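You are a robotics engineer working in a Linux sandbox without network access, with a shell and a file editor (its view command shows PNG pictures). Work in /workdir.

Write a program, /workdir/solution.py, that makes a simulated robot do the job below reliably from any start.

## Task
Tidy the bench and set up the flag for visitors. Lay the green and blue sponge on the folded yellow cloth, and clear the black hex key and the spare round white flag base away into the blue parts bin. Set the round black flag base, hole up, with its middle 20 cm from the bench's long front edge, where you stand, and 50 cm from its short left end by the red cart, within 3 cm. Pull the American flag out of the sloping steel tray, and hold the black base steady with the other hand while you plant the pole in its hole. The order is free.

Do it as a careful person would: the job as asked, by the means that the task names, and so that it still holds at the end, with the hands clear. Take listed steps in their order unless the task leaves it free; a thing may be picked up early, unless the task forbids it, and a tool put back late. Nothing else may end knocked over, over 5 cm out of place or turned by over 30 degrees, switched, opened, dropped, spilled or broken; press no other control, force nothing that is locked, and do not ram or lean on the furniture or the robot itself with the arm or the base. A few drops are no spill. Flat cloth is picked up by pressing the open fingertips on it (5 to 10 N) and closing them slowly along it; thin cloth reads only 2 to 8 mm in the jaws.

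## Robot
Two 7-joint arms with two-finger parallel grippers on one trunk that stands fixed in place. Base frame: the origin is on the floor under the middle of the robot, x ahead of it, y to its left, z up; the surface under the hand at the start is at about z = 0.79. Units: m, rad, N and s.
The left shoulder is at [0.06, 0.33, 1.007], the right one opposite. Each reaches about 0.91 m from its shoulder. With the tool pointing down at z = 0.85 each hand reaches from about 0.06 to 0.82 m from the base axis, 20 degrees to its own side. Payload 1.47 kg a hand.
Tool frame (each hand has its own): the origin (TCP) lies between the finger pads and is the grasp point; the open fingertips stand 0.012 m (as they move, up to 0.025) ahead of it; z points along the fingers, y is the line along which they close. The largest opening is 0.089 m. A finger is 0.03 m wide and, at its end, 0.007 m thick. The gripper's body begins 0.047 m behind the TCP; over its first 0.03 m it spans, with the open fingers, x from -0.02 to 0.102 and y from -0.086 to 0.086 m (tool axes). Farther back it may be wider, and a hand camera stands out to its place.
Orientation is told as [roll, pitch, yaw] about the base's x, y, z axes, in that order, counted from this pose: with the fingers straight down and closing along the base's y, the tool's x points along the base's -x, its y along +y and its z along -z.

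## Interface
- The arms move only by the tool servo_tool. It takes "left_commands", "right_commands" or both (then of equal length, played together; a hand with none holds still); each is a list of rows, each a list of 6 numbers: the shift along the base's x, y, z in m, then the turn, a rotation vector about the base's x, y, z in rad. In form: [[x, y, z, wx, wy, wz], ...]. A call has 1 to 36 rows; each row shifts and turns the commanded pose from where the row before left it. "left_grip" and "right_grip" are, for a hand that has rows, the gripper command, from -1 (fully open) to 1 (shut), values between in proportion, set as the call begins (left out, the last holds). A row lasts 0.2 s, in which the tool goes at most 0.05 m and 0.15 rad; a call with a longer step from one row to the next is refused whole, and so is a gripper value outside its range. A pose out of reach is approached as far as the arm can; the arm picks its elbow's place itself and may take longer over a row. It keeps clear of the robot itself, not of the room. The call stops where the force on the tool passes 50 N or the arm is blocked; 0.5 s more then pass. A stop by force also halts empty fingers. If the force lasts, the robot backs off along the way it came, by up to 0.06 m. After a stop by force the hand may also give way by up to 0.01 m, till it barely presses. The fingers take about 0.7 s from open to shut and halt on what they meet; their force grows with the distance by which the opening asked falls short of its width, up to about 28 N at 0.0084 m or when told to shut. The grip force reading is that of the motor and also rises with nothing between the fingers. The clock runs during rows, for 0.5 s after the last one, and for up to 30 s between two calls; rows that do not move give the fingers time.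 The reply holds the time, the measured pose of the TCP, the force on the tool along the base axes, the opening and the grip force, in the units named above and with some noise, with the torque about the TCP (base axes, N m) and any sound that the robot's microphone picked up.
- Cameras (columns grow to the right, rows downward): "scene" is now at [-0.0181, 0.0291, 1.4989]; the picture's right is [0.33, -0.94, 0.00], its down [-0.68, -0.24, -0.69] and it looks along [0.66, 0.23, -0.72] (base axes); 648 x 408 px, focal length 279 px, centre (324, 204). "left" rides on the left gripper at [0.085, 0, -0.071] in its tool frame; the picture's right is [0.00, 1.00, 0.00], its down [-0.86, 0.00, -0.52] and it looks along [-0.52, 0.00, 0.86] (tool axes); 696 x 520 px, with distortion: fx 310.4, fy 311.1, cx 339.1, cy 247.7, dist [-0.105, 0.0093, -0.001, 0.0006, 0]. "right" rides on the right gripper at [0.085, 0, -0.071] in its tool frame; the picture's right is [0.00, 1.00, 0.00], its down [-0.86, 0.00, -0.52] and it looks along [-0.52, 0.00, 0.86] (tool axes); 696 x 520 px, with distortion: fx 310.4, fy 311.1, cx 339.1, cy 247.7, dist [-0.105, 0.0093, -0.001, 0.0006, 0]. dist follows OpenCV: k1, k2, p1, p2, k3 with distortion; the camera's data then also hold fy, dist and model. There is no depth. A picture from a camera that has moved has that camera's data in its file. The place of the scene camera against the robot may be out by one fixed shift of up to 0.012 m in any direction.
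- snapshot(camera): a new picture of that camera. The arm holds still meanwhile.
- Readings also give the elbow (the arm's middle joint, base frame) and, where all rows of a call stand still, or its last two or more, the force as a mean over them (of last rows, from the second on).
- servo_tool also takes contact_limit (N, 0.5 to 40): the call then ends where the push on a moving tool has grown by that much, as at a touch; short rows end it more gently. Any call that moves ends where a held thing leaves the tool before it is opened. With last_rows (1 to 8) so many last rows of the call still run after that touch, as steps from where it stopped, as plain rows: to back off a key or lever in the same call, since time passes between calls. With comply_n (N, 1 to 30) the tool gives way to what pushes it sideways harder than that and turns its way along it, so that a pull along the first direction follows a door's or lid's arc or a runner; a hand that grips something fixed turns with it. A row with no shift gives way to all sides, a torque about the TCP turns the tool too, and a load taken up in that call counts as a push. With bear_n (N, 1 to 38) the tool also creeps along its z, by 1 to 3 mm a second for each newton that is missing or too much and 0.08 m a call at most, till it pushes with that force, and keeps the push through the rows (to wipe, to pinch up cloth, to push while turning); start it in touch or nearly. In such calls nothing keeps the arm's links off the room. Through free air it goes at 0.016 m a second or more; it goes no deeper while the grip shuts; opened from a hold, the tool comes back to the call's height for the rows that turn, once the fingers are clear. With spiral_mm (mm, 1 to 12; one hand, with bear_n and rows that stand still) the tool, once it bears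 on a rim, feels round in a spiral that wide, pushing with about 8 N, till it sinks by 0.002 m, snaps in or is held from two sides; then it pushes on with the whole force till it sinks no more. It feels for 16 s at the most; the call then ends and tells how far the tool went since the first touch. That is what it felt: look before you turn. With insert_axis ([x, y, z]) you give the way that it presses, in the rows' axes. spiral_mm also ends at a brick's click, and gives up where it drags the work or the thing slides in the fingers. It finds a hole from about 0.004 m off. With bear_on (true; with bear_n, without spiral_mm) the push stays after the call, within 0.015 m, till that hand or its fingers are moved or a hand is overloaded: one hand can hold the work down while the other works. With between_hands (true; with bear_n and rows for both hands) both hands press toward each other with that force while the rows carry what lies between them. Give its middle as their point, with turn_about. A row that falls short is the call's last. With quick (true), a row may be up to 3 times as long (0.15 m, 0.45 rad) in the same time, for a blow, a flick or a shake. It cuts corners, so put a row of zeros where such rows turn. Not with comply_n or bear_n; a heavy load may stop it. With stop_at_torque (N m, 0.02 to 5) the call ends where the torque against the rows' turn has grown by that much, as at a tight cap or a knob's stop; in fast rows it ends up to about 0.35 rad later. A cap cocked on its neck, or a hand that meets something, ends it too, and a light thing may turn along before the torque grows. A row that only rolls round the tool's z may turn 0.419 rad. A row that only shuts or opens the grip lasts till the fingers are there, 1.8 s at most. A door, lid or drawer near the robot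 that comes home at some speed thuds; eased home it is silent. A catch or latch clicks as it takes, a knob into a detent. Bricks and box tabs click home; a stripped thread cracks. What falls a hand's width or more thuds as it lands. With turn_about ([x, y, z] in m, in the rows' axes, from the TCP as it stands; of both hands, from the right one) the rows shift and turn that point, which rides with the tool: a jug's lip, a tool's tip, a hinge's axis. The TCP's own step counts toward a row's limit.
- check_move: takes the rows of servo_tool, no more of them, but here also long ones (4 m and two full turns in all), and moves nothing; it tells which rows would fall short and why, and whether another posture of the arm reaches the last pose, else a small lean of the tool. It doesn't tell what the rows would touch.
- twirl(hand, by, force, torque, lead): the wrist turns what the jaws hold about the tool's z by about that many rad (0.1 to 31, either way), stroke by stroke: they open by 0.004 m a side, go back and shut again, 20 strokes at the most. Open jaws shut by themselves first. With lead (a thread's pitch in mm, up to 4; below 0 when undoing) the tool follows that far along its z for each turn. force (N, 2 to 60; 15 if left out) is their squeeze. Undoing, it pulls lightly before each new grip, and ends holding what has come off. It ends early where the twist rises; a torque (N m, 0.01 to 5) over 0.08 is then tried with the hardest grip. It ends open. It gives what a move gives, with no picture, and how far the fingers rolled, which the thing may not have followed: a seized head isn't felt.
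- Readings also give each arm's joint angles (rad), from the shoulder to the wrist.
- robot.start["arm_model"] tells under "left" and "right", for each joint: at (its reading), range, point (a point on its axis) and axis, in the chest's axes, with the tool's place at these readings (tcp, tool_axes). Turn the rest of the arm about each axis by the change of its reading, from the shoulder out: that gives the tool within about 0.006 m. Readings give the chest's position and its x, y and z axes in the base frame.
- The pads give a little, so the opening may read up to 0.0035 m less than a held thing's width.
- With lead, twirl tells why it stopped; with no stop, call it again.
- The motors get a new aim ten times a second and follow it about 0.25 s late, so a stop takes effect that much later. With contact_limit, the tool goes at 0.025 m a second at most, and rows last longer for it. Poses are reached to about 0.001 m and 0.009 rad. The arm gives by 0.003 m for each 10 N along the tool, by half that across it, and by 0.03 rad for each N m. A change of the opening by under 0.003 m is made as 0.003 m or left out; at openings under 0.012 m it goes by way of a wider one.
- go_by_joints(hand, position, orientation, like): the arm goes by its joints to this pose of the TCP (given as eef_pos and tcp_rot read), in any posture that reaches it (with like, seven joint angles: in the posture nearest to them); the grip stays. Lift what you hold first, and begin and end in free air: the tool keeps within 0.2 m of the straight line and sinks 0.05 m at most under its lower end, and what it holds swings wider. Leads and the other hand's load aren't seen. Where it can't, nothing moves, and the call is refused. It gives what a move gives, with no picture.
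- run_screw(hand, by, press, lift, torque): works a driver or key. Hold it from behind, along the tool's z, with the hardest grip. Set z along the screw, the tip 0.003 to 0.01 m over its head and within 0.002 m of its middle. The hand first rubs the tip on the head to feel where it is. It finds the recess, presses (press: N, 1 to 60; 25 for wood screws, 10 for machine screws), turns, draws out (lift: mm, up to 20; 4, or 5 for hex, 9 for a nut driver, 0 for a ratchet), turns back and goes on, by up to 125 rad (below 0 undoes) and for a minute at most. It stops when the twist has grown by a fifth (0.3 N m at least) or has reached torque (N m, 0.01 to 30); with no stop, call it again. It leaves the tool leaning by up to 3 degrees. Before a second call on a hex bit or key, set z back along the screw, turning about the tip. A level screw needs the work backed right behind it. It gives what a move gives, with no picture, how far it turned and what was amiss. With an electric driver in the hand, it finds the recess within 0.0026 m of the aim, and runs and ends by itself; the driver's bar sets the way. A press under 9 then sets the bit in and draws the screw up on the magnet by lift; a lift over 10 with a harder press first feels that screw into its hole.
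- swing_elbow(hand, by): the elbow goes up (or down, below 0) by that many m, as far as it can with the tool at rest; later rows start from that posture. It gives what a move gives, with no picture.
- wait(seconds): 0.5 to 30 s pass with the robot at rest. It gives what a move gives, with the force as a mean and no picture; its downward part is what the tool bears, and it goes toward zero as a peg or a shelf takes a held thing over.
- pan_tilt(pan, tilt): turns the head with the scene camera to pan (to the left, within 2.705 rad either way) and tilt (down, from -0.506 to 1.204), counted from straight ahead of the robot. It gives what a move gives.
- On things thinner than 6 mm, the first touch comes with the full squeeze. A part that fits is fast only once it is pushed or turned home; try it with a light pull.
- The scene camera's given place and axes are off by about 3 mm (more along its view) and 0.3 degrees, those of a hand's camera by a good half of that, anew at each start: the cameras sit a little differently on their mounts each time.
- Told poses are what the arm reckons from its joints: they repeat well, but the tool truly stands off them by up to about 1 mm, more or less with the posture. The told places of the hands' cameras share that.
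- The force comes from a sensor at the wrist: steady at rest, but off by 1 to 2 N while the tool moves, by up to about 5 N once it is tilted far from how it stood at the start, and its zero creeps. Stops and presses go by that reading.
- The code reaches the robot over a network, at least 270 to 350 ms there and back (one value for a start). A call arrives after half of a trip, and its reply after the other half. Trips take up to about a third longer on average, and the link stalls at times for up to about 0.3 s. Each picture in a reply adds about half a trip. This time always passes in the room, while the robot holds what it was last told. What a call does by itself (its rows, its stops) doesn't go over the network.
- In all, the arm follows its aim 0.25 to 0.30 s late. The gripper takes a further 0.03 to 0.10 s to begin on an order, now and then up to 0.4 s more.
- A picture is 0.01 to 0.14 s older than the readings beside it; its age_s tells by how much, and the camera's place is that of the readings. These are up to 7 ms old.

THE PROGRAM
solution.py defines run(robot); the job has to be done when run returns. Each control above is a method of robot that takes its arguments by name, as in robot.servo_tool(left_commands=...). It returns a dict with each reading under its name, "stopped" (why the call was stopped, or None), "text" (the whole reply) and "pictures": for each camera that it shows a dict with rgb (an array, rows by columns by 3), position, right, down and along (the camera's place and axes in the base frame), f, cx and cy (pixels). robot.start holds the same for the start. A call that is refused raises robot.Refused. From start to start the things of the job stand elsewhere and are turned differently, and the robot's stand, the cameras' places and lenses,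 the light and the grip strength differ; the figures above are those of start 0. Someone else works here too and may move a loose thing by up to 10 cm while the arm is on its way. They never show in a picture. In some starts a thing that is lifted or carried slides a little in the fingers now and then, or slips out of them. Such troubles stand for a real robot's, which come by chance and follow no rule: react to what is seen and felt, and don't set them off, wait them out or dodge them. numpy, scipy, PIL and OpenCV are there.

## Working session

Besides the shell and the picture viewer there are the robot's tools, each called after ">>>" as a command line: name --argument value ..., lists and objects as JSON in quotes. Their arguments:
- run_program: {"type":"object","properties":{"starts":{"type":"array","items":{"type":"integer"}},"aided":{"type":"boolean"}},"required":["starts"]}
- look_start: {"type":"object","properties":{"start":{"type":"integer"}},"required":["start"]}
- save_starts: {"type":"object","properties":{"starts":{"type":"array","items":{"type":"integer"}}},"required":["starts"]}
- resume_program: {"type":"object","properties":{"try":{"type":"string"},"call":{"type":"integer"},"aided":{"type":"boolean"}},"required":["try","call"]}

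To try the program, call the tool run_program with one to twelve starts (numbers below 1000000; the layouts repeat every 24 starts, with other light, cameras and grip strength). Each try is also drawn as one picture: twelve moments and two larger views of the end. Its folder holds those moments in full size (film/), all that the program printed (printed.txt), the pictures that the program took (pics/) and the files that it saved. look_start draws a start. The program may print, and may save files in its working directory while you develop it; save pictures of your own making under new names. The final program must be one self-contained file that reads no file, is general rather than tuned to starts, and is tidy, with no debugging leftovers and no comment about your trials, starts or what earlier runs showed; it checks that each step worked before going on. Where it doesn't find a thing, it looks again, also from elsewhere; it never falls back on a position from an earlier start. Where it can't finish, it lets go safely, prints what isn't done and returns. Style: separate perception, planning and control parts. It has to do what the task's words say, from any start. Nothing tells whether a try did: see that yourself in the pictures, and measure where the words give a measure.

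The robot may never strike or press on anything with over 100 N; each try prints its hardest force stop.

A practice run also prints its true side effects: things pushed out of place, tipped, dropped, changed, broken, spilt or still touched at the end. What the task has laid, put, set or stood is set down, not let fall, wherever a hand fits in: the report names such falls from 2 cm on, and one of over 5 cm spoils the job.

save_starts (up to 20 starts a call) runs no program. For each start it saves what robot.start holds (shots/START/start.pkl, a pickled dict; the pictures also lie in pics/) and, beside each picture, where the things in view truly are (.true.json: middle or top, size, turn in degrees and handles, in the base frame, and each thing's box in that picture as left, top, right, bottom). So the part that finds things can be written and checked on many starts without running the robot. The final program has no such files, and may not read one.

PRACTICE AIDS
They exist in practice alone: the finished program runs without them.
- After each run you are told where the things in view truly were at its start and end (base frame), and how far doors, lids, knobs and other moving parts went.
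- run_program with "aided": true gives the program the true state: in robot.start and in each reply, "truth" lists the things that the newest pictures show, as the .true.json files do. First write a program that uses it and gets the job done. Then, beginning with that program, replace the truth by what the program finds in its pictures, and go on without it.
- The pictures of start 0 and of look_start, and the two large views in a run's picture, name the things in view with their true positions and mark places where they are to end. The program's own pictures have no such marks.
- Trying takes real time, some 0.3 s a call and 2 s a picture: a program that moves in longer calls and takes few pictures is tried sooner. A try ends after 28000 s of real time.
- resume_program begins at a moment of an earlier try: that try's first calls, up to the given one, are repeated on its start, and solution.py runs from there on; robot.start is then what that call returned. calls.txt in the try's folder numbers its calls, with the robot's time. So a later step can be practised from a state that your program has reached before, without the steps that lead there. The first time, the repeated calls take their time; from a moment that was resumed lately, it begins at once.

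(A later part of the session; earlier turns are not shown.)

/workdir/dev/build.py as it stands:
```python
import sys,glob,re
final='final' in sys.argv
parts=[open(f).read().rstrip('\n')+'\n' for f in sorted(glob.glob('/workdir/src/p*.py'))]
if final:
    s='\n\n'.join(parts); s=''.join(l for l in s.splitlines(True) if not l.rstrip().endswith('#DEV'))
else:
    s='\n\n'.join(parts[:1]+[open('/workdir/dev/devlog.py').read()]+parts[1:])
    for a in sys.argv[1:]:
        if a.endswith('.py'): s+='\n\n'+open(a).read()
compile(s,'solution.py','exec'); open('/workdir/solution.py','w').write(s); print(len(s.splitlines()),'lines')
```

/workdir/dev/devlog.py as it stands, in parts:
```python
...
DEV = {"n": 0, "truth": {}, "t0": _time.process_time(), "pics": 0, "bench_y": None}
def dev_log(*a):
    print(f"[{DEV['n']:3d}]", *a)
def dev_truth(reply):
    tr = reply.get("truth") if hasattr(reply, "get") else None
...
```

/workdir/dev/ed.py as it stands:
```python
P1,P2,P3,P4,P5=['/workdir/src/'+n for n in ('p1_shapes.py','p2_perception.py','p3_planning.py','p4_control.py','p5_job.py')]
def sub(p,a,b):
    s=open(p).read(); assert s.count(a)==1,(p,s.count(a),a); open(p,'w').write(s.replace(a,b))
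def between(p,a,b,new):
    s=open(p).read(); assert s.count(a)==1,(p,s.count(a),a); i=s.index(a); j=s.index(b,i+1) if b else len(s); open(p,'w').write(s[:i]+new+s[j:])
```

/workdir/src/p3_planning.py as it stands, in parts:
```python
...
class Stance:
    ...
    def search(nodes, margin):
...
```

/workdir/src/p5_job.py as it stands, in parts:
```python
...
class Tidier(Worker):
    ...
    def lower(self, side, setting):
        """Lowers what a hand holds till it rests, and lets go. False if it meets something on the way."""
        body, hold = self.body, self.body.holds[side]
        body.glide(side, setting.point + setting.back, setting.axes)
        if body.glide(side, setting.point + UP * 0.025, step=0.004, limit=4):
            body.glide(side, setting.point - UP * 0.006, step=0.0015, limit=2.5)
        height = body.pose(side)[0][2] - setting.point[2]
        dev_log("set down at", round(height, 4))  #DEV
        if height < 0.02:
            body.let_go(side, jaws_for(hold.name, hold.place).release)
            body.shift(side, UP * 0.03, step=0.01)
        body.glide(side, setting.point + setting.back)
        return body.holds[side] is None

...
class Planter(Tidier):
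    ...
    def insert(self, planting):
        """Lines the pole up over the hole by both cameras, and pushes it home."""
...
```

>>> run_program --starts '[1,2,3,4,5,6]' --aided true

```text
start 1: the program ran to its end; ended at 322 s after 129 calls; force stops 0; side effects: none; picture: runs/018_start1/film.png
truly, at the start (base frame, m): sponge middle [0.764, 0.03, 0.806]; folded cleaning cloth middle [0.442, 0.288, 0.8], turned 21.0 degrees; flag desk stand middle [0.644, -0.125, 0.806], turned 175.0 degrees; demo bench top [0.69, -0.26, 0.79], turned -90.0 degrees; small american flag middle [0.778, 0.182, 1.081], turned 124.0 degrees; black stand's hole top [0.644, -0.125, 0.797], turned 175.0 degrees; flag desk stand middle [0.661, 0.286, 0.806], turned -117.0 degrees; parts bin middle [0.378, -0.139, 0.822], turned 100.0 degrees; hex key middle [0.502, 0.089, 0.792], turned 34.0 degrees; bolt middle [0.381, -0.154, 0.803], turned -170.0 degrees; nut middle [0.394, -0.114, 0.798], turned -170.0 degrees; washer middle [0.349, -0.122, 0.795], turned -170.0 degrees
truly, at the end (base frame, m): sponge middle [0.445, 0.279, 0.826]; folded cleaning cloth middle [0.442, 0.288, 0.8], turned 21.0 degrees; flag desk stand middle [0.513, -0.065, 0.806], turned -163.0 degrees; demo bench top [0.69, -0.26, 0.79], turned -90.0 degrees; small american flag middle [0.517, -0.061, 0.937], turned 118.0 degrees; black stand's hole top [0.513, -0.065, 0.797], turned -163.0 degrees; flag desk stand middle [0.379, -0.132, 0.821], turned -80.0 degrees; parts bin middle [0.378, -0.139, 0.822], turned 100.0 degrees
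truly, parts that move: kitchen scale tare button slides from 0 (shut) to 2 (open) mm: -0 at the start, -0 to -0 on the way, -0 at the end
ne 0.0001 peak 1.75
[110] seen black [ 0.5168 -0.0676  0.79  ] yaw 0 q 0.90 None err [ 3.8 -2.6] tyaw -163.0 tilt 0
[110] pole held [ 0.4353 -0.0389  0.8722] [ 0.0181 -0.0051  0.9998] centre [ 0.4378 -0.0396  1.0111] truth ([0.435, -0.036, 1.02], 1) [0.513, -0.065, 0.797]
[111]    servo l  p [ 0.5054 -0.0619  0.9967] w 0.0048 gf 19.4 F [ 0.   0.4 -0.4] t 285.6 cpu 29  
[112]    servo l {'contact_limit': 3} p [ 0.5036 -0.0623  0.949 ] w 0.0048 gf 18.9 F [ 0.1  0.4 -0.1] t 289.1 cpu 29  
[113]    snap left
[113] pole line rival 0.0 0.0455 0.69 seen 0.066 off -0.0006 slope 0.008
[114]    snap right
[114] pole line rival 0.0 0.0254 0.62 seen 0.041 off 0.0003 slope -0.003
[114] pole held [ 0.515  -0.0681  0.8336] [0.0083 0.0045 1.    ] centre [ 0.5161 -0.0674  0.9726] truth ([0.512, -0.064, 0.981], 1) [0.513, -0.065, 0.797]
[115]    servo l  p [ 0.5037 -0.0623  0.9459] w 0.0048 gf 19.1 F [-0.1  0.6 -0.2] t 291.6 cpu 29  
[116]    servo l {'contact_limit': 2} p [ 0.504  -0.0619  0.9259] w 0.0048 gf 19.1 F [ 0.1  0.4 -0.4] t 296.6 cpu 29  
[116] tap [ -0.6566   0.3544 -11.4549]
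[117]    servo l {'contact_limit': 5} p [ 0.5041 -0.0627  0.9045] w 0.0048 gf 19.0 F [0.5 0.4 0. ] t 301.0 cpu 29 STOP stopped in row 17 (left hand): the force on the tool changed by as much as was asked; the commanded pose now lies on the row's line, as far along as the tool got 
[117] depth 0.032842346840673775 True
[118]    servo l {'left_grip': 0.24} p [ 0.5042 -0.0627  0.9045] w 0.034 gf 0.1 F [ 0.1  0.5 -0.2] t 303.0 cpu 29  
[119]    servo l  p [ 0.4562 -0.0454  0.9345] w 0.034 gf 0.1 F [ 0.2  0.3 -0.5] t 305.5 cpu 29  
[120]    servo r {'right_grip': -0.03} p [ 0.5147 -0.0704  0.8376] w 0.0456 gf 0.0 F [ 0.1 -1.1  0.7] t 307.4 cpu 29  
[121]    servo r  p [ 0.5183 -0.0923  0.8491] w 0.0456 gf 0.0 F [ 0.2 -1.   0.5] t 309.7 cpu 29  
[122]    servo r  p [ 0.5228 -0.1235  0.918 ] w 0.0456 gf 0.1 F [-0.1 -1.1  0.2] t 311.6 cpu 29  
[123]    snap left
[123] pole line rival 0.0 0.0547 0.64 seen 0.085 off 0.002 slope 0.033
[124]    snap right
[124] pole line rival 0.0 0.0584 0.69 seen 0.085 off -0.0019 slope -0.032
[125]    go_by l  p [0.3836 0.0239 0.9355] w 0.034 gf 0.1 F [ 0.2  0.3 -0.6] t 314.8 cpu 29  
[126]    go_by l  p [0.5248 0.4356 1.0949] w 0.034 gf 0.1 F [ 0.2  0.4 -0.1] t 317.0 cpu 29  
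[127]    go_by l  p [0.3296 0.5701 1.1573] w 0.034 gf 0.0 F [ 0.1  0.4 -0.4] t 319.0 cpu 29  
[128]    go_by r  p [ 0.3299 -0.5699  1.157 ] w 0.0456 gf 0.1 F [ 0.  -1.  -0.2] t 321.4 cpu 30

start 2: the program ran to its end; ended at 408 s after 187 calls; force stops 0; side effects: none; picture: runs/018_start2/film.png
truly, at the start (base frame, m): sponge middle [0.746, 0.301, 0.806]; folded cleaning cloth middle [0.396, 0.611, 0.8], turned -44.0 degrees; flag desk stand middle [0.514, 0.139, 0.806], turned 178.0 degrees; demo bench top [0.59, 0.04, 0.79], turned -90.0 degrees; small american flag middle [0.678, 0.482, 1.081], turned 124.0 degrees; black stand's hole top [0.514, 0.139, 0.797], turned 178.0 degrees; flag desk stand middle [0.542, 0.59, 0.806], turned 16.0 degrees; parts bin middle [0.298, 0.402, 0.822], turned 107.0 degrees; hex key middle [0.539, 0.44, 0.792], turned 49.0 degrees; locating pin middle [0.548, 0.018, 0.845], turned -90.0 degrees; locating pin middle [0.548, 0.0, 0.845], turned -90.0 degrees
truly, at the end (base frame, m): sponge middle [0.394, 0.619, 0.826]; folded cleaning cloth middle [0.396, 0.611, 0.8], turned -44.0 degrees; flag desk stand middle [0.406, 0.233, 0.806], turned 164.0 degrees; demo bench top [0.59, 0.04, 0.79], turned -90.0 degrees; small american flag middle [0.411, 0.235, 0.937], turned 79.0 degrees; black stand's hole top [0.406, 0.233, 0.797], turned 164.0 degrees; flag desk stand middle [0.317, 0.407, 0.825], turned -13.0 degrees; parts bin middle [0.298, 0.402, 0.822], turned 107.0 degrees; hex key middle [0.301, 0.389, 0.796], turned -162.0 degrees; small checkered flag middle [0.534, -0.577, 0.937], turned 90.0 degrees; flag cloth middle [0.576, -0.558, 0.968], its own corners [[0.535, -0.573, 0.949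], [0.61, -0.535, 0.889], [0.617, -0.623, 0.94], [0.538, -0.57, 1.05]], 37% lying open; flag cloth middle [0.457, 0.252, 0.969], its own corners [[0.412, 0.24, 0.949], [0.497, 0.276, 0.893], [0.5, 0.187, 0.942], [0.417, 0.242, 1.05]], 42% lying open; washer middle [0.268, 0.416, 0.795], turned -163.0 degrees; bolt middle [0.304, 0.384, 0.803], turned -162.0 degrees; flag desk stand middle [0.53, -0.58, 0.806], turned -90.0 degrees
truly, parts that move: kitchen scale tare button slides from 0 (shut) to 2 (open) mm: -0 at the start, -0 to -0 on the way, -0 at the end
    snap left
[169] pole line rival 0.0 0.0495 0.75 seen 0.066 off 0.0002 slope -0.002
[170]    snap right
[170] pole line rival 0.0 0.0263 0.65 seen 0.04 off -0.0001 slope -0.012
[170] pole held [0.4073 0.2333 0.8328] [ 0.0095 -0.0149  0.9998] centre [0.4087 0.2312 0.9718] truth ([0.407, 0.233, 0.977], 1) [0.406, 0.233, 0.797]
[171]    servo l  p [0.4009 0.2412 0.9425] w 0.0047 gf 25.8 F [ 0.6 -0.1  1.7] t 373.6 cpu 36  
[172]    servo l {'contact_limit': 2} p [0.4015 0.2418 0.93  ] w 0.0047 gf 26.2 F [ 0.6 -0.2  2.3] t 377.5 cpu 36 STOP stopped in row 16 (left hand): the force on the tool changed by as much as was asked; the commanded pose now lies on the row's line, as far along as the tool got 
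[172] tap [ 0.2155  0.9297 -4.7226]
[173]    servo l  p [0.4014 0.2417 0.933 ] w 0.0047 gf 26.6 F [ 0.8 -0.3  1.6] t 378.6 cpu 36  
[174]    servo l  p [0.4014 0.2417 0.933 ] w 0.0047 gf 26.4 F [ 0.6 -0.3  1.3] t 379.7 cpu 36  
[175]    servo l {'contact_limit': 2} p [0.4013 0.2413 0.9238] w 0.0047 gf 25.6 F [ 0.6 -0.1  1.6] t 382.5 cpu 36  
[175] tap [ -0.0263  -0.5019 -10.8441]
[176]    servo l {'contact_limit': 5} p [0.4013 0.2418 0.9056] w 0.0047 gf 25.7 F [ 0.2 -0.1  2.2] t 386.3 cpu 36 STOP stopped in row 15 (left hand): the force on the tool changed by as much as was asked; the commanded pose now lies on the row's line, as far along as the tool got 
[176] depth 0.024333167947523382 True
[177]    servo l {'left_grip': 0.24} p [0.4014 0.2418 0.9056] w 0.0338 gf 0.1 F [ 0.5 -0.5  1.6] t 388.2 cpu 36  
[178]    servo l  p [0.3763 0.285  0.9361] w 0.0338 gf 0.0 F [ 0.4 -0.5  1.4] t 390.6 cpu 36  
[179]    servo r {'right_grip': -0.03} p [0.4047 0.2319 0.8368] w 0.0464 gf 0.0 F [-0.2 -1.8  0.3] t 392.7 cpu 36  
[180]    servo r  p [0.3975 0.2119 0.8492] w 0.0464 gf 0.1 F [ 0.1 -1.6  0.1] t 394.8 cpu 36  
[181]    servo r  p [0.3875 0.1786 0.916 ] w 0.0464 gf 0.1 F [ 0.3 -1.7 -0.4] t 396.9 cpu 36  
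[182]    snap left
[182] pole line rival 0.0 0.0521 0.61 seen 0.085 off 0.0031 slope 0.046
[183]    snap right
[183] pole line rival 0.0 0.0531 0.62 seen 0.085 off -0.0021 slope -0.032
[184]    go_by l  p [0.3293 0.5699 1.1577] w 0.0338 gf 0.0 F [ 0.1 -0.6  0.2] t 400.3 cpu 36  
[185]    go_by r  p [ 0.3615 -0.1032  1.0144] w 0.0464 gf 0.1 F [ 0.6 -1.5  0.2] t 404.0 cpu 37  
[186]    go_by r  p [ 0.3094 -0.3814  1.1461] w 0.0464 gf 0.1 F [ 0.4 -0.3 -0.1] t 406.0 cpu 37  
[187]    go_by r  p [ 0.3298 -0.5704  1.1566] w 0.0464 gf 0.0 F [ 0.1  0.2 -0.5] t 407.8 cpu 37

start 3: the program ran to its end; ended at 330 s after 133 calls; force stops 0; side effects: none; picture: runs/018_start3/film.png
truly, at the start (base frame, m): sponge middle [0.727, 0.075, 0.806]; folded cleaning cloth middle [0.376, 0.312, 0.8], turned 99.0 degrees; flag desk stand middle [0.659, -0.134, 0.806], turned -98.0 degrees; demo bench top [0.69, -0.26, 0.79], turned -90.0 degrees; small american flag middle [0.778, 0.182, 1.081], turned 124.0 degrees; black stand's hole top [0.659, -0.134, 0.797], turned -98.0 degrees; flag desk stand middle [0.634, 0.204, 0.806], turned 108.0 degrees; parts bin middle [0.381, -0.134, 0.822], turned -100.0 degrees; hex key middle [0.446, 0.13, 0.792], turned 1.0 degrees; bolt middle [0.384, -0.119, 0.803], turned -10.0 degrees; nut middle [0.357, -0.152, 0.798], turned -10.0 degrees; washer middle [0.402, -0.16, 0.795], turned -10.0 degrees
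truly, at the end (base frame, m): sponge middle [0.384, 0.32, 0.826]; folded cleaning cloth middle [0.376, 0.312, 0.8], turned 99.0 degrees; flag desk stand middle [0.513, -0.063, 0.806], turned -68.0 degrees; demo bench top [0.69, -0.26, 0.79], turned -90.0 degrees; small american flag middle [0.516, -0.057, 0.937], turned 119.0 degrees; black stand's hole top [0.513, -0.063, 0.797], turned -68.0 degrees; flag desk stand middle [0.382, -0.134, 0.822], turned 47.0 degrees; parts bin middle [0.381, -0.134, 0.822], turned -100.0 degrees; hex key middle [0.375, -0.119, 0.796], turned -11.0 degrees
truly, parts that move: kitchen scale tare button slides from 0 (shut) to 2 (open) mm: -0 at the start, -0 to -0 on the way, -0 at the end
03 peak 2.35
[113] base line 0.0 peak 1.97
[113] seen black [ 0.5105 -0.0602  0.79  ] yaw 0 q 0.79 None err [-2.5  2.8] tyaw -69.0 tilt 0
[113] pole held [ 0.428  -0.0341  0.8822] [-0.0186  0.0171  0.9997] centre [ 0.4254 -0.0318  1.0212] truth ([0.428, -0.035, 1.019], 1) [0.513, -0.063, 0.797]
[114]    servo l  p [ 0.5059 -0.0602  0.99  ] w 0.005 gf 18.6 F [0.2 0.3 3.1] t 295.3 cpu 35  
[115]    servo l {'contact_limit': 3} p [ 0.5052 -0.0599  0.942 ] w 0.005 gf 18.3 F [0.1 0.3 3.1] t 298.7 cpu 36  
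[116]    snap left
[116] pole line rival 0.0 0.0477 0.72 seen 0.066 off 0.0 slope -0.017
[117]    snap right
[117] pole line rival 0.0 0.031 0.71 seen 0.044 off 0.0005 slope -0.012
[117] pole held [ 0.5081 -0.0589  0.8336] [ 0.0342 -0.0272  0.999 ] centre [ 0.5129 -0.0627  0.9724] truth ([0.513, -0.063, 0.971], 1) [0.513, -0.063, 0.797]
[118]    servo l  p [ 0.504  -0.0581  0.9384] w 0.005 gf 18.0 F [ 0.  -0.1  3. ] t 301.3 cpu 36  
[119]    servo l {'contact_limit': 2} p [ 0.5039 -0.0582  0.9189] w 0.005 gf 17.9 F [0.  0.  3.3] t 306.1 cpu 36  
[119] tap [  0.0577   0.5776 -11.3637]
[120]    servo l {'contact_limit': 5} p [ 0.5038 -0.0582  0.9083] w 0.005 gf 18.2 F [0.2 0.5 3.5] t 309.1 cpu 36 STOP stopped in row 11 (left hand): the force on the tool changed by as much as was asked; the commanded pose now lies on the row's line, as far along as the tool got 
[120] depth 0.021963692058410866 True
[121]    servo l {'left_grip': 0.24} p [ 0.5038 -0.0582  0.9083] w 0.034 gf 0.1 F [0.3 0.1 3.4] t 311.2 cpu 36  
[122]    servo l  p [ 0.4565 -0.0417  0.9381] w 0.034 gf 0.1 F [-0.1 -0.2  3.2] t 313.6 cpu 36  
[123]    servo r {'right_grip': -0.03} p [ 0.5145 -0.0659  0.8373] w 0.0455 gf 0.1 F [-0.8 -0.4 -0.5] t 315.7 cpu 36  
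[124]    servo r  p [ 0.5257 -0.0855  0.8494] w 0.0455 gf 0.2 F [-0.8 -0.5 -0.7] t 317.8 cpu 36  
[125]    servo r  p [ 0.5368 -0.1142  0.9167] w 0.0455 gf 0.0 F [-0.8 -0.1 -0.8] t 319.6 cpu 36  
[126]    snap left
[126] pole line rival 0.0 0.0575 0.68 seen 0.085 off 0.0028 slope 0.049
[127]    snap right
[127] pole line rival 0.0 0.0546 0.64 seen 0.085 off -0.0026 slope -0.038
[128]    go_by l  p [0.3845 0.0269 0.9383] w 0.034 gf 0.0 F [0.2 0.  2.9] t 322.7 cpu 36  
[129]    go_by l  p [0.5237 0.4367 1.0966] w 0.034 gf 0.0 F [0.6 2.4 0.3] t 324.6 cpu 36  
[130]    go_by l  p [0.3304 0.5696 1.1571] w 0.034 gf 0.1 F [ 0.4 -0.4  0. ] t 326.6 cpu 36  
[131]    go_by r  p [ 0.3309 -0.5692  1.1558] w 0.0455 gf 0.1 F [-0.7  0.2 -0.2] t 329.4 cpu 36

start 4: the program ran to its end; ended at 370 s after 163 calls; force stops 0; side effects: none; picture: runs/018_start4/film.png
truly, at the start (base frame, m): sponge middle [0.759, 0.254, 0.806]; folded cleaning cloth middle [0.435, 0.469, 0.8], turned 15.0 degrees; flag desk stand middle [0.668, 0.124, 0.806], turned 108.0 degrees; demo bench top [0.74, -0.01, 0.79], turned -90.0 degrees; small american flag middle [0.828, 0.432, 1.081], turned 124.0 degrees; black stand's hole top [0.668, 0.124, 0.797], turned 108.0 degrees; flag desk stand middle [0.659, 0.533, 0.806], turned -128.0 degrees; parts bin middle [0.433, 0.309, 0.822], turned 91.0 degrees; hex key middle [0.628, 0.398, 0.792], turned 97.0 degrees
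truly, at the end (base frame, m): sponge middle [0.441, 0.468, 0.826]; folded cleaning cloth middle [0.435, 0.469, 0.8], turned 15.0 degrees; flag desk stand middle [0.56, 0.184, 0.806], turned 154.0 degrees; demo bench top [0.74, -0.01, 0.79], turned -90.0 degrees; small american flag middle [0.565, 0.186, 0.937], turned 88.0 degrees; black stand's hole top [0.56, 0.184, 0.797], turned 154.0 degrees; flag desk stand middle [0.434, 0.315, 0.821], turned -105.0 degrees; parts bin middle [0.433, 0.309, 0.822], turned 91.0 degrees; small checkered flag middle [0.684, -0.627, 0.937], turned 90.0 degrees; flag cloth middle [0.726, -0.608, 0.968], its own corners [[0.685, -0.623, 0.949], [0.759, -0.585, 0.889], [0.766, -0.673, 0.94], [0.688, -0.62, 1.05]], 37% lying open
truly, parts that move: button slides from 0 (shut) to 2 (open) mm: -0 at the start, -0 to -0 on the way, -0 at the end; turntable plate turns from 0 (shut) to 360 (open) degrees: 0 at the start, 0 to 0 on the way, 0 at the end; kitchen scale tare button slides from 0 (shut) to 2 (open) mm: -0 at the start, -0 to -0 on the way, -0 at the end
  ] yaw 0 q 0.84 None err [-2.8  1.5] tyaw 154.0 tilt 0
[144] pole held [0.5053 0.2532 0.8882] [-0.0007  0.0055  1.    ] centre [0.5052 0.254  1.0272] truth ([0.509, 0.25, 1.021], 0) [0.559, 0.184, 0.797]
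[145]    servo l  p [0.5546 0.1886 0.9833] w 0.0048 gf 25.9 F [-1.1 -0.7  1.1] t 332.1 cpu 30  
[146]    servo l {'contact_limit': 3} p [0.5542 0.1882 0.9353] w 0.0048 gf 25.8 F [-1.  -1.3  0.8] t 335.6 cpu 31  
[147]    snap left
[147] pole line rival 0.0 0.0371 0.56 seen 0.066 off -0.0003 slope -0.004
[148]    snap right
[148] pole line rival 0.0 0.0309 0.73 seen 0.042 off -0.0002 slope -0.017
[148] pole held [0.556  0.1855 0.8336] [ 0.0113 -0.0221  0.9997] centre [0.5576 0.1824 0.9726] truth ([0.56, 0.181, 0.966], 1) [0.56, 0.184, 0.797]
[149]    servo l  p [0.5537 0.1908 0.9318] w 0.0048 gf 25.9 F [-1.1 -1.   0.8] t 338.6 cpu 31  
[150]    servo l {'contact_limit': 2} p [0.5533 0.1912 0.9113] w 0.0048 gf 25.7 F [-0.9 -0.6  0.9] t 343.5 cpu 31  
[150] tap [ -0.2918   0.5874 -12.2798]
[151]    servo l {'contact_limit': 5} p [0.5535 0.1911 0.9055] w 0.0048 gf 26.3 F [-1.2 -1.   2. ] t 346.0 cpu 31 STOP stopped in row 8 (left hand): the force on the tool changed by as much as was asked; the commanded pose now lies on the row's line, as far along as the tool got 
[151] depth 0.018079753523242093 True
[152]    servo l {'left_grip': 0.24} p [0.5535 0.1911 0.9056] w 0.0341 gf 0.1 F [-1.2 -1.   1.2] t 348.1 cpu 31  
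[153]    servo l  p [0.5214 0.2297 0.9358] w 0.0341 gf 0.1 F [-0.6 -0.9  1.2] t 350.6 cpu 31  
[154]    servo r {'right_grip': -0.03} p [0.5581 0.1801 0.838 ] w 0.046 gf 0.1 F [-0.9  0.   0.4] t 353.5 cpu 31  
[155]    servo r  p [0.5499 0.1594 0.8503] w 0.046 gf 0.0 F [-0.8  0.2  0.5] t 355.6 cpu 31  
[156]    servo r  p [0.5423 0.1301 0.9164] w 0.046 gf 0.0 F [-0.8  0.3  0.2] t 357.5 cpu 31  
[157]    snap left
[157] pole line rival 0.0012 0.0563 0.66 seen 0.085 off 0.0031 slope 0.045
[158]    snap right
[158] pole line rival 0.0 0.0529 0.62 seen 0.085 off -0.0024 slope -0.038
[159]    go_by l  p [0.5155 0.3629 1.0629] w 0.0341 gf 0.1 F [-1.  -0.9  0.8] t 360.8 cpu 31  
[160]    go_by l  p [0.3303 0.5706 1.1571] w 0.0341 gf 0.1 F [-0.1  0.1  0.8] t 362.8 cpu 31  
[161]    go_by r  p [0.471  0.0609 1.0764] w 0.046 gf 0.2 F [-1.1  0.3  0.6] t 365.1 cpu 31  
[162]    go_by r  p [ 0.5418 -0.2651  1.1167] w 0.046 gf 0.1 F [-0.5  0.   0.3] t 367.4 cpu 31  
[163]    go_by r  p [ 0.3291 -0.5703  1.1569] w 0.046 gf 0.0 F [-0.5  0.2  0. ] t 369.7 cpu 31

start 5: the program ran to its end; ended at 339 s after 152 calls; force stops 0; side effects: none; picture: runs/018_start5/film.png
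truly, at the start (base frame, m): sponge middle [0.801, 0.194, 0.806]; folded cleaning cloth middle [0.32, 0.571, 0.8], turned -135.0 degrees; flag desk stand middle [0.615, 0.18, 0.806], turned -90.0 degrees; demo bench top [0.64, -0.01, 0.79], turned -90.0 degrees; small american flag middle [0.728, 0.432, 1.081], turned 124.0 degrees; black stand's hole top [0.615, 0.18, 0.797], turned -90.0 degrees; flag desk stand middle [0.585, 0.483, 0.806], turned 170.0 degrees; parts bin middle [0.338, 0.239, 0.822], turned 159.0 degrees; hex key middle [0.475, 0.512, 0.792], turned -124.0 degrees; small checkered flag middle [0.584, -0.627, 0.937], turned 90.0 degrees; flag cloth middle [0.626, -0.608, 0.968], its own corners [[0.585, -0.623, 0.949], [0.66, -0.585, 0.889], [0.667, -0.673, 0.94], [0.588, -0.62, 1.05]], 37% lying open
truly, at the end (base frame, m): sponge middle [0.325, 0.572, 0.826]; folded cleaning cloth middle [0.32, 0.571, 0.8], turned -135.0 degrees; flag desk stand middle [0.467, 0.185, 0.806], turned -122.0 degrees; demo bench top [0.64, -0.01, 0.79], turned -90.0 degrees; small american flag middle [0.465, 0.191, 0.937], turned 158.0 degrees; black stand's hole top [0.467, 0.185, 0.797], turned -122.0 degrees; flag desk stand middle [0.337, 0.235, 0.821], turned 101.0 degrees; parts bin middle [0.338, 0.239, 0.822], turned 159.0 degrees; small checkered flag middle [0.584, -0.627, 0.937], turned 90.0 degrees; flag cloth middle [0.626, -0.608, 0.968], its own corners [[0.585, -0.623, 0.949], [0.66, -0.585, 0.889], [0.667, -0.673, 0.94], [0.588, -0.62, 1.05]], 37% lying open; flag cloth middle [0.463, 0.239, 0.968], its own corners [[0.461, 0.193, 0.949], [0.454, 0.281, 0.891], [0.538, 0.261, 0.944], [0.46, 0.199, 1.05]], 39% lying open; flag desk stand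 middle [0.58, -0.63, 0.806], turned -90.0 degrees
truly, parts that move: kitchen scale tare button slides from 0 (shut) to 2 (open) mm: -0 at the start, -0 to -0 on the way, -0 at the end
 the tool got 
[132] tap [ 0.4066 -1.1265  3.1536]
[133]    servo l  p [0.4582 0.1816 0.9343] w 0.0048 gf 25.9 F [-0.2  0.1 -0.2] t 299.2 cpu 26  
[134]    servo l  p [0.4596 0.1839 0.933 ] w 0.0048 gf 25.9 F [-0.3  0.4 -0.4] t 300.6 cpu 26  
[135]    servo l {'contact_limit': 2} p [0.4599 0.1834 0.9309] w 0.0048 gf 26.0 F [-0.3  0.6  0.3] t 302.5 cpu 26 STOP stopped in row 5 (left hand): the force on the tool changed by as much as was asked; the commanded pose now lies on the row's line, as far along as the tool got 
[135] tap [1.0923 0.8021 3.0801]
[136]    servo l  p [0.4597 0.1834 0.9341] w 0.0048 gf 26.2 F [-0.3  0.2 -0.3] t 303.6 cpu 26  
[137]    servo l  p [0.4578 0.1825 0.9339] w 0.0048 gf 25.8 F [-0.4  0.2  0. ] t 304.9 cpu 26  
[138]    servo l {'contact_limit': 2} p [0.4581 0.1825 0.9249] w 0.0048 gf 26.0 F [-0.5  0.6 -0.1] t 307.8 cpu 26  
[138] tap [-0.8068 -0.1347 -2.9286]
[139]    servo l {'contact_limit': 5} p [0.4575 0.1826 0.907 ] w 0.0048 gf 25.9 F [-0.6  0.9  1. ] t 311.7 cpu 26 STOP stopped in row 15 (left hand): the force on the tool changed by as much as was asked; the commanded pose now lies on the row's line, as far along as the tool got 
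[139] depth 0.023836072670426645 True
[140]    servo l {'left_grip': 0.24} p [0.4576 0.1826 0.907 ] w 0.0339 gf 0.1 F [-0.3  0.6 -0.2] t 313.6 cpu 26  
[141]    servo l  p [0.4103 0.166  0.9365] w 0.0339 gf 0.0 F [-0.3  0.6 -0.3] t 316.2 cpu 26  
[142]    servo r {'right_grip': -0.03} p [0.4689 0.1823 0.8373] w 0.0465 gf 0.1 F [ 0.   0.6 -0.5] t 318.9 cpu 26  
[143]    servo r  p [0.486  0.1672 0.8491] w 0.0465 gf 0.1 F [-0.6 -0.1 -0.8] t 321.0 cpu 26  
[144]    servo r  p [0.5081 0.148  0.9173] w 0.0465 gf 0.0 F [-0.3  0.5 -0.7] t 322.9 cpu 26  
[145]    snap left
[145] pole line rival 0.0052 0.0581 0.68 seen 0.085 off 0.0031 slope 0.054
[146]    snap right
[146] pole line rival 0.0 0.0612 0.72 seen 0.085 off -0.0019 slope -0.036
[147]    go_by l  p [0.4103 0.1671 1.0067] w 0.0339 gf 0.1 F [ 0.   0.4 -0.2] t 327.9 cpu 29  
[148]    go_by l  p [0.4108 0.1673 1.0968] w 0.0339 gf 0.0 F [ 0.   0.3 -0.2] t 329.4 cpu 29  
[149]    go_by l  p [0.4102 0.1671 1.2372] w 0.0339 gf 0.1 F [ 0.   0.4 -0.3] t 330.9 cpu 29  
[150]    go_by l  p [0.3293 0.5707 1.1569] w 0.0339 gf 0.1 F [-0.2  0.6  0.2] t 334.1 cpu 29  
[151]    go_by r  p [ 0.4013 -0.1586  1.2983] w 0.0465 gf 0.0 F [-0.8  0.  -0.2] t 336.6 cpu 29  
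[152]    go_by r  p [ 0.3295 -0.5703  1.1567] w 0.0465 gf 0.0 F [-0.9  0.  -0.6] t 339.1 cpu 29

start 6: the program ran to its end; ended at 279 s after 123 calls; force stops 0; side effects: none; picture: runs/018_start6/film.png
truly, at the start (base frame, m): sponge middle [0.605, 0.168, 0.806]; folded cleaning cloth middle [0.459, 0.422, 0.8], turned -150.0 degrees; flag desk stand middle [0.636, 0.053, 0.806], turned 107.0 degrees; demo bench top [0.69, -0.16, 0.79], turned -90.0 degrees; small american flag middle [0.778, 0.282, 1.081], turned 124.0 degrees; black stand's hole top [0.636, 0.053, 0.797], turned 107.0 degrees; flag desk stand middle [0.664, 0.318, 0.806], turned -55.0 degrees; parts bin middle [0.374, 0.156, 0.822], turned 143.0 degrees; hex key middle [0.512, 0.24, 0.792], turned -91.0 degrees; washer middle [0.341, 0.149, 0.795], turned -127.0 degrees; bolt middle [0.386, 0.147, 0.803], turned -127.0 degrees
truly, at the end (base frame, m): sponge middle [0.46, 0.42, 0.826]; folded cleaning cloth middle [0.459, 0.422, 0.8], turned -150.0 degrees; flag desk stand middle [0.509, 0.029, 0.806], turned 116.0 degrees; demo bench top [0.69, -0.16, 0.79], turned -90.0 degrees; small american flag middle [0.511, 0.035, 0.937], turned 140.0 degrees; black stand's hole top [0.509, 0.029, 0.797], turned 116.0 degrees; flag desk stand middle [0.376, 0.157, 0.822], turned -98.0 degrees; parts bin middle [0.374, 0.156, 0.822], turned 143.0 degrees
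truly, parts that move: kitchen scale tare button slides from 0 (shut) to 2 (open) mm: -0 at the start, -0 to -0 on the way, -0 at the end
 243.6 cpu 25  
[104]    snap left
[104] pole line rival 0.0 0.0398 0.6 seen 0.066 off 0.0002 slope -0.014
[105]    snap right
[105] pole line rival 0.0 0.028 0.64 seen 0.044 off -0.0001 slope -0.012
[105] pole held [0.5059 0.0284 0.8333] [ 0.0249 -0.012   0.9996] centre [0.5093 0.0267 0.9722] truth ([0.507, 0.028, 0.973], 0) [0.509, 0.03, 0.797]
[106]    servo l  p [0.4994 0.0302 0.9373] w 0.005 gf 25.4 F [-0.1 -0.4 -0.5] t 245.9 cpu 25  
[107]    servo l {'contact_limit': 2} p [0.5    0.0298 0.9288] w 0.005 gf 25.8 F [-0.1 -0.7  0. ] t 248.9 cpu 25 STOP stopped in row 11 (left hand): the force on the tool changed by as much as was asked; the commanded pose now lies on the row's line, as far along as the tool got 
[107] tap [ 0.8913  0.1908 -0.3152]
[108]    servo l  p [0.4998 0.0299 0.9317] w 0.005 gf 26.3 F [-0.1 -0.5 -0.5] t 249.9 cpu 25  
[109]    servo l  p [0.4984 0.0305 0.9316] w 0.005 gf 26.0 F [-0.2 -0.7 -0.4] t 251.0 cpu 25  
[110]    servo l {'contact_limit': 2} p [0.4987 0.0304 0.9224] w 0.005 gf 26.2 F [-0.3 -0.5 -0.1] t 253.8 cpu 25  
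[110] tap [-0.4035  0.1836 -6.7086]
[111]    servo l {'contact_limit': 5} p [0.4987 0.0302 0.9047] w 0.005 gf 26.2 F [-0.1 -0.3  0.3] t 257.8 cpu 25 STOP stopped in row 16 (left hand): the force on the tool changed by as much as was asked; the commanded pose now lies on the row's line, as far along as the tool got 
[111] depth 0.024072455908420554 True
[112]    servo l {'left_grip': 0.24} p [0.4987 0.0302 0.9047] w 0.034 gf 0.1 F [ 0.  -0.8 -0.5] t 259.8 cpu 25  
[113]    servo l  p [0.4485 0.031  0.9347] w 0.034 gf 0.0 F [ 0.1 -0.9 -0.2] t 262.2 cpu 25  
[114]    servo r {'right_grip': -0.03} p [0.5119 0.0227 0.8375] w 0.0459 gf 0.1 F [-0.4 -0.1  0.7] t 264.3 cpu 25  
[115]    servo r  p [0.5227 0.0041 0.8492] w 0.0459 gf 0.0 F [-0.5  0.2  0.8] t 266.3 cpu 25  
[116]    servo r  p [ 0.5425 -0.023   0.9172] w 0.0459 gf 0.1 F [-0.6  0.2  0.5] t 268.3 cpu 25  
[117]    snap left
[117] pole line rival 0.0 0.056 0.66 seen 0.085 off 0.0027 slope 0.05
[118]    snap right
[118] pole line rival 0.0 0.0588 0.69 seen 0.085 off -0.0022 slope -0.043
[119]    go_by l  p [0.3696 0.0916 0.9352] w 0.034 gf 0.0 F [-0.4 -0.1 -0.9] t 271.2 cpu 25  
[120]    go_by l  p [0.4642 0.4181 1.0595] w 0.034 gf 0.1 F [-0.5 -0.5 -0.2] t 273.9 cpu 25  
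[121]    go_by l  p [0.3297 0.5697 1.1571] w 0.034 gf 0.2 F [-0.6 -1.1 -0.3] t 275.7 cpu 25  
[122]    go_by r  p [ 0.3305 -0.5683  1.1569] w 0.0459 gf 0.1 F [ 0.  -0.2  0.5] t 278.7 cpu 25
```

```bash
cd /workdir; python3 - <<'E'
import sys; sys.path.insert(0,'dev')
from ed import *
sub('dev/devlog.py','''def dev_log(*a):
    print(f"[{DEV['n']:3d}]", *a)
''','''import builtins as _b, os as _os, sys as _sys
_LOG = _sys.stdout if _os.environ.get("DEVOUT") or _os.getcwd() == "/workdir" and __name__ == "solution" else open("log.txt", "w", buffering=1)
def dev_log(*a):
    _b.print(f"[{DEV['n']:3d}]", *a, file=_LOG)
def print(*a):
    _b.print(*a)
    if _LOG is not _sys.stdout: dev_log("PRINT", *a)
''')
E
cat > dev/sum.py <<'E'
# condensed log: sum.py RUN [starts...] [-v]
import sys,glob,re,os
v='-v' in sys.argv; a=[x for x in sys.argv[1:] if x!='-v']
for d in sorted(glob.glob(f'/workdir/runs/{int(a[0]):03d}_*'),key=lambda d:int(d.split('start')[-1])):
    s=d.split('start')[-1]
    if a[1:] and s not in a[1:]: continue
    f=d+'/log.txt' if os.path.exists(d+'/log.txt') else d+'/printed.txt'
    print('=====',s); taps=0; out=[]
    for l in open(f):
        l=l.rstrip(); n=l[:5]
        if ' tap ' in l: taps+=1
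        elif 'PLAN' in l:
            m=re.search(r'PLAN (.*?) (left|right) (relay)? ?cost (\S+)',l); out.append(f'{n}{m[1]}/{m[2][0]}{"R" if m[3] else ""} {m[4]}')
        elif 'STOP' in l:
            if 'changed by as much' not in l: out.append('\n  !!'+l[:30]+l[l.index('STOP'):][:150]+'\n')
            elif v: out.append(n+'touch')
        elif 'seen' in l and 'pole' not in l:
            m=re.search(r'seen (\w+) .*err \[ *(\S+) +(\S+) *\]',l)
            if l.endswith('None') and 'q' not in l: out.append(n+'no '+l.split('seen ')[1].split()[0])
            elif m and max(abs(float(m[2])),abs(float(m[3])))>7: out.append(f'{n}ERR {m[1]} {m[2]} {m[3]}')
        elif 'rate' in l:
            r=l.split()[-1]
            if r=='None' or float(r)<0.75: out.append(n+l[6:26])
        elif 'REFUSED' in l: out.append(n+'refused')
        elif 'PRINT' in l or not l.startswith('['): out.append('\n  !!'+l[:200]+'\n')
        elif 'set down' in l: out.append('dn '+l.split()[-1])
        elif 'depth' in l: out.append(f'taps {taps} depth {float(l.split()[-2])*1e3:.0f}'); taps=0
        elif "['" in l and 'thud' in l: out.append('\n  !!'+n+l[l.index("['"):]+'\n')
    print('; '.join(out))
E
python3 dev/sum.py 18; python3 dev/build.py
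```

```text
===== 1
[  2]sponge/l 0.81; [ 12]sponge set/l 0.05; [ 14]ERR cloth 1.7 -14.2; [ 14]sponge set/l 0.05; [ 16]ERR cloth 1.9 -14.2; dn 0.0047; [ 23]key/r 0.32; [ 36]key set/r 2.47; dn -0.0057; [ 45]white/l 0.31; [ 55]white set/l 0.85; dn 0.0092; [ 64]no white; [ 64]black/r 0.0; [ 75]black set/r 0.0; dn -0.0001; [ 90]pole/l 0.19; [ 96]steady/r 0.18; [ 96]plant/l 1.08; [ 96]refused; taps 1 depth 33
===== 2
[  3]sponge/l 1.01; [ 13]sponge set/l 0.08; [ 17]no cloth; [ 17]rate cloth 0.7415359; dn 0.0047; [ 24]rate cloth 0.7143379; [ 24]key/l 0.37; 
  !![ 34]    servo l  p [0.5536 0.STOP stopped in row 3 (left hand): the held thing left the tool; the commanded pose is now the measured one
; 
  !!With the hex key: the left hand lost what it held.
; [ 41]key/l 0.65; 
  !![ 52]    servo l  p [0.5459 0.STOP stopped in row 3 (left hand): the held thing left the tool; the commanded pose is now the measured one
; 
  !!With the hex key: the left hand lost what it held.
; [ 59]key/l 0.37; 
  !![ 70]    servo l  p [0.5586 0.STOP stopped in row 3 (left hand): the held thing left the tool; the commanded pose is now the measured one
; 
  !!With the hex key: the left hand lost what it held.
; [ 76]key/l 0.7; [ 87]key set/l 2.51; dn -0.0067; [ 96]white/l 0.29; [105]white set/l 0.93; dn 0.0087; [114]no white; [114]black/l 0.0; [120]rate black 0.5756461; [122]black/l 0.0; [131]black set/l 0.0; dn -0.0001; [146]pole/l 0.16; [152]steady/r 0.33; [152]plant/l 1.28; taps 2 depth 24
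===== 3
[  2]sponge/l 2.38; [ 12]sponge set/l 0.09; [ 14]ERR cloth 3.8 8.6; dn 0.0037; [ 21]rate cloth 0.6716766; [ 21]key/l 0.33; [ 32]key set/l 2.89; dn -0.0047; [ 41]ERR key -13. 0.8; [ 41]white/l 0.28; [ 47]rate white 0.0; [ 49]white/l 0.25; [ 58]white set/l 0.85; dn 0.0095; [ 67]no white; [ 67]black/r 0.0; [ 78]black set/r 0.2; dn 0.0; [ 92]pole/l 0.19; [ 98]steady/r 1.16; [ 98]plant/l 1.54; [ 98]refused; [ 99]refused; taps 1 depth 22
===== 4
[  0]no scale; [  0]ERR sponge 2.3 10.8; [  0]no key; [  5]no key; [  9]sponge/l 0.5; [ 19]sponge set/l 0.02; [ 22]no cloth; dn 0.0046; [ 29]rate cloth 0.6843181; [ 29]key/l 0.35; [ 40]key set/l 2.49; 
  !![ 41]    go_by l  p [0.5831 0.STOP stopped (left hand): the held thing left the tool; the commanded pose is now the measured one ['heard: thud']
; 
  !!With the hex key: the left hand lost what it held.
; [ 47]ERR key -29.8 4.4; [ 47]key/l 1.35; [ 50]ERR key -32.3 6.4; [ 58]key set/l 2.63; dn -0.0059; [ 67]ERR key -3.5 29.6; [ 67]white/l 0.0; [ 76]white set/l 0.77; [ 78]no bin; dn 0.0135; [ 85]no white; [ 85]black/l 0.0; [ 94]black set/l 0.0; 
  !![ 95]    go_by l  p [0.6463 0.STOP stopped (left hand): the held thing left the tool; the commanded pose is now the measured one ['heard: thud']
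; 
  !!With the black base: the left hand lost what it held.
; [101]black/l 0.0; [110]black set/l 0.0; dn 0.0037; [125]pole/l 0.19; [131]steady/r 0.22; [131]plant/l 0.88; taps 1 depth 18
===== 5
[  0]no scale; [  5]no scale; [  8]no scale; [  8]sponge/l 0.6; [ 18]sponge set/l 0.05; [ 21]no cloth; dn 0.0037; [ 28]rate cloth 0.6714148; [ 28]key/l 0.33; [ 39]key set/l 2.52; dn -0.0069; [ 48]white/l 0.01; [ 57]white set/l 0.85; [ 59]no bin; dn 0.0092; [ 66]no white; [ 66]black/l 0.0; [ 75]black set/l 0.0; dn 0.0001; [ 90]pole/l 0.17; [ 96]steady/r 0.19; [ 96]plant/l 1.07; taps 8 depth 24
===== 6
[  2]sponge/l 0.03; [ 11]sponge set/l 0.02; [ 13]no cloth; dn 0.0039; [ 20]rate cloth 0.7461337; [ 20]key/l 0.36; [ 31]key set/l 2.69; dn -0.0058; [ 40]white/l 0.31; [ 49]white set/l 0.81; dn 0.009; [ 58]no white; [ 58]black/l 0.0; [ 61]no black; [ 61]rate black 0.7067484; [ 64]rate black 0.6674767; [ 67]black set/l 0.1; dn 0.0; [ 81]pole/l 0.19; [ 87]steady/r 0.19; [ 87]plant/l 0.88; [ 87]refused; taps 2 depth 24
1995 lines
```

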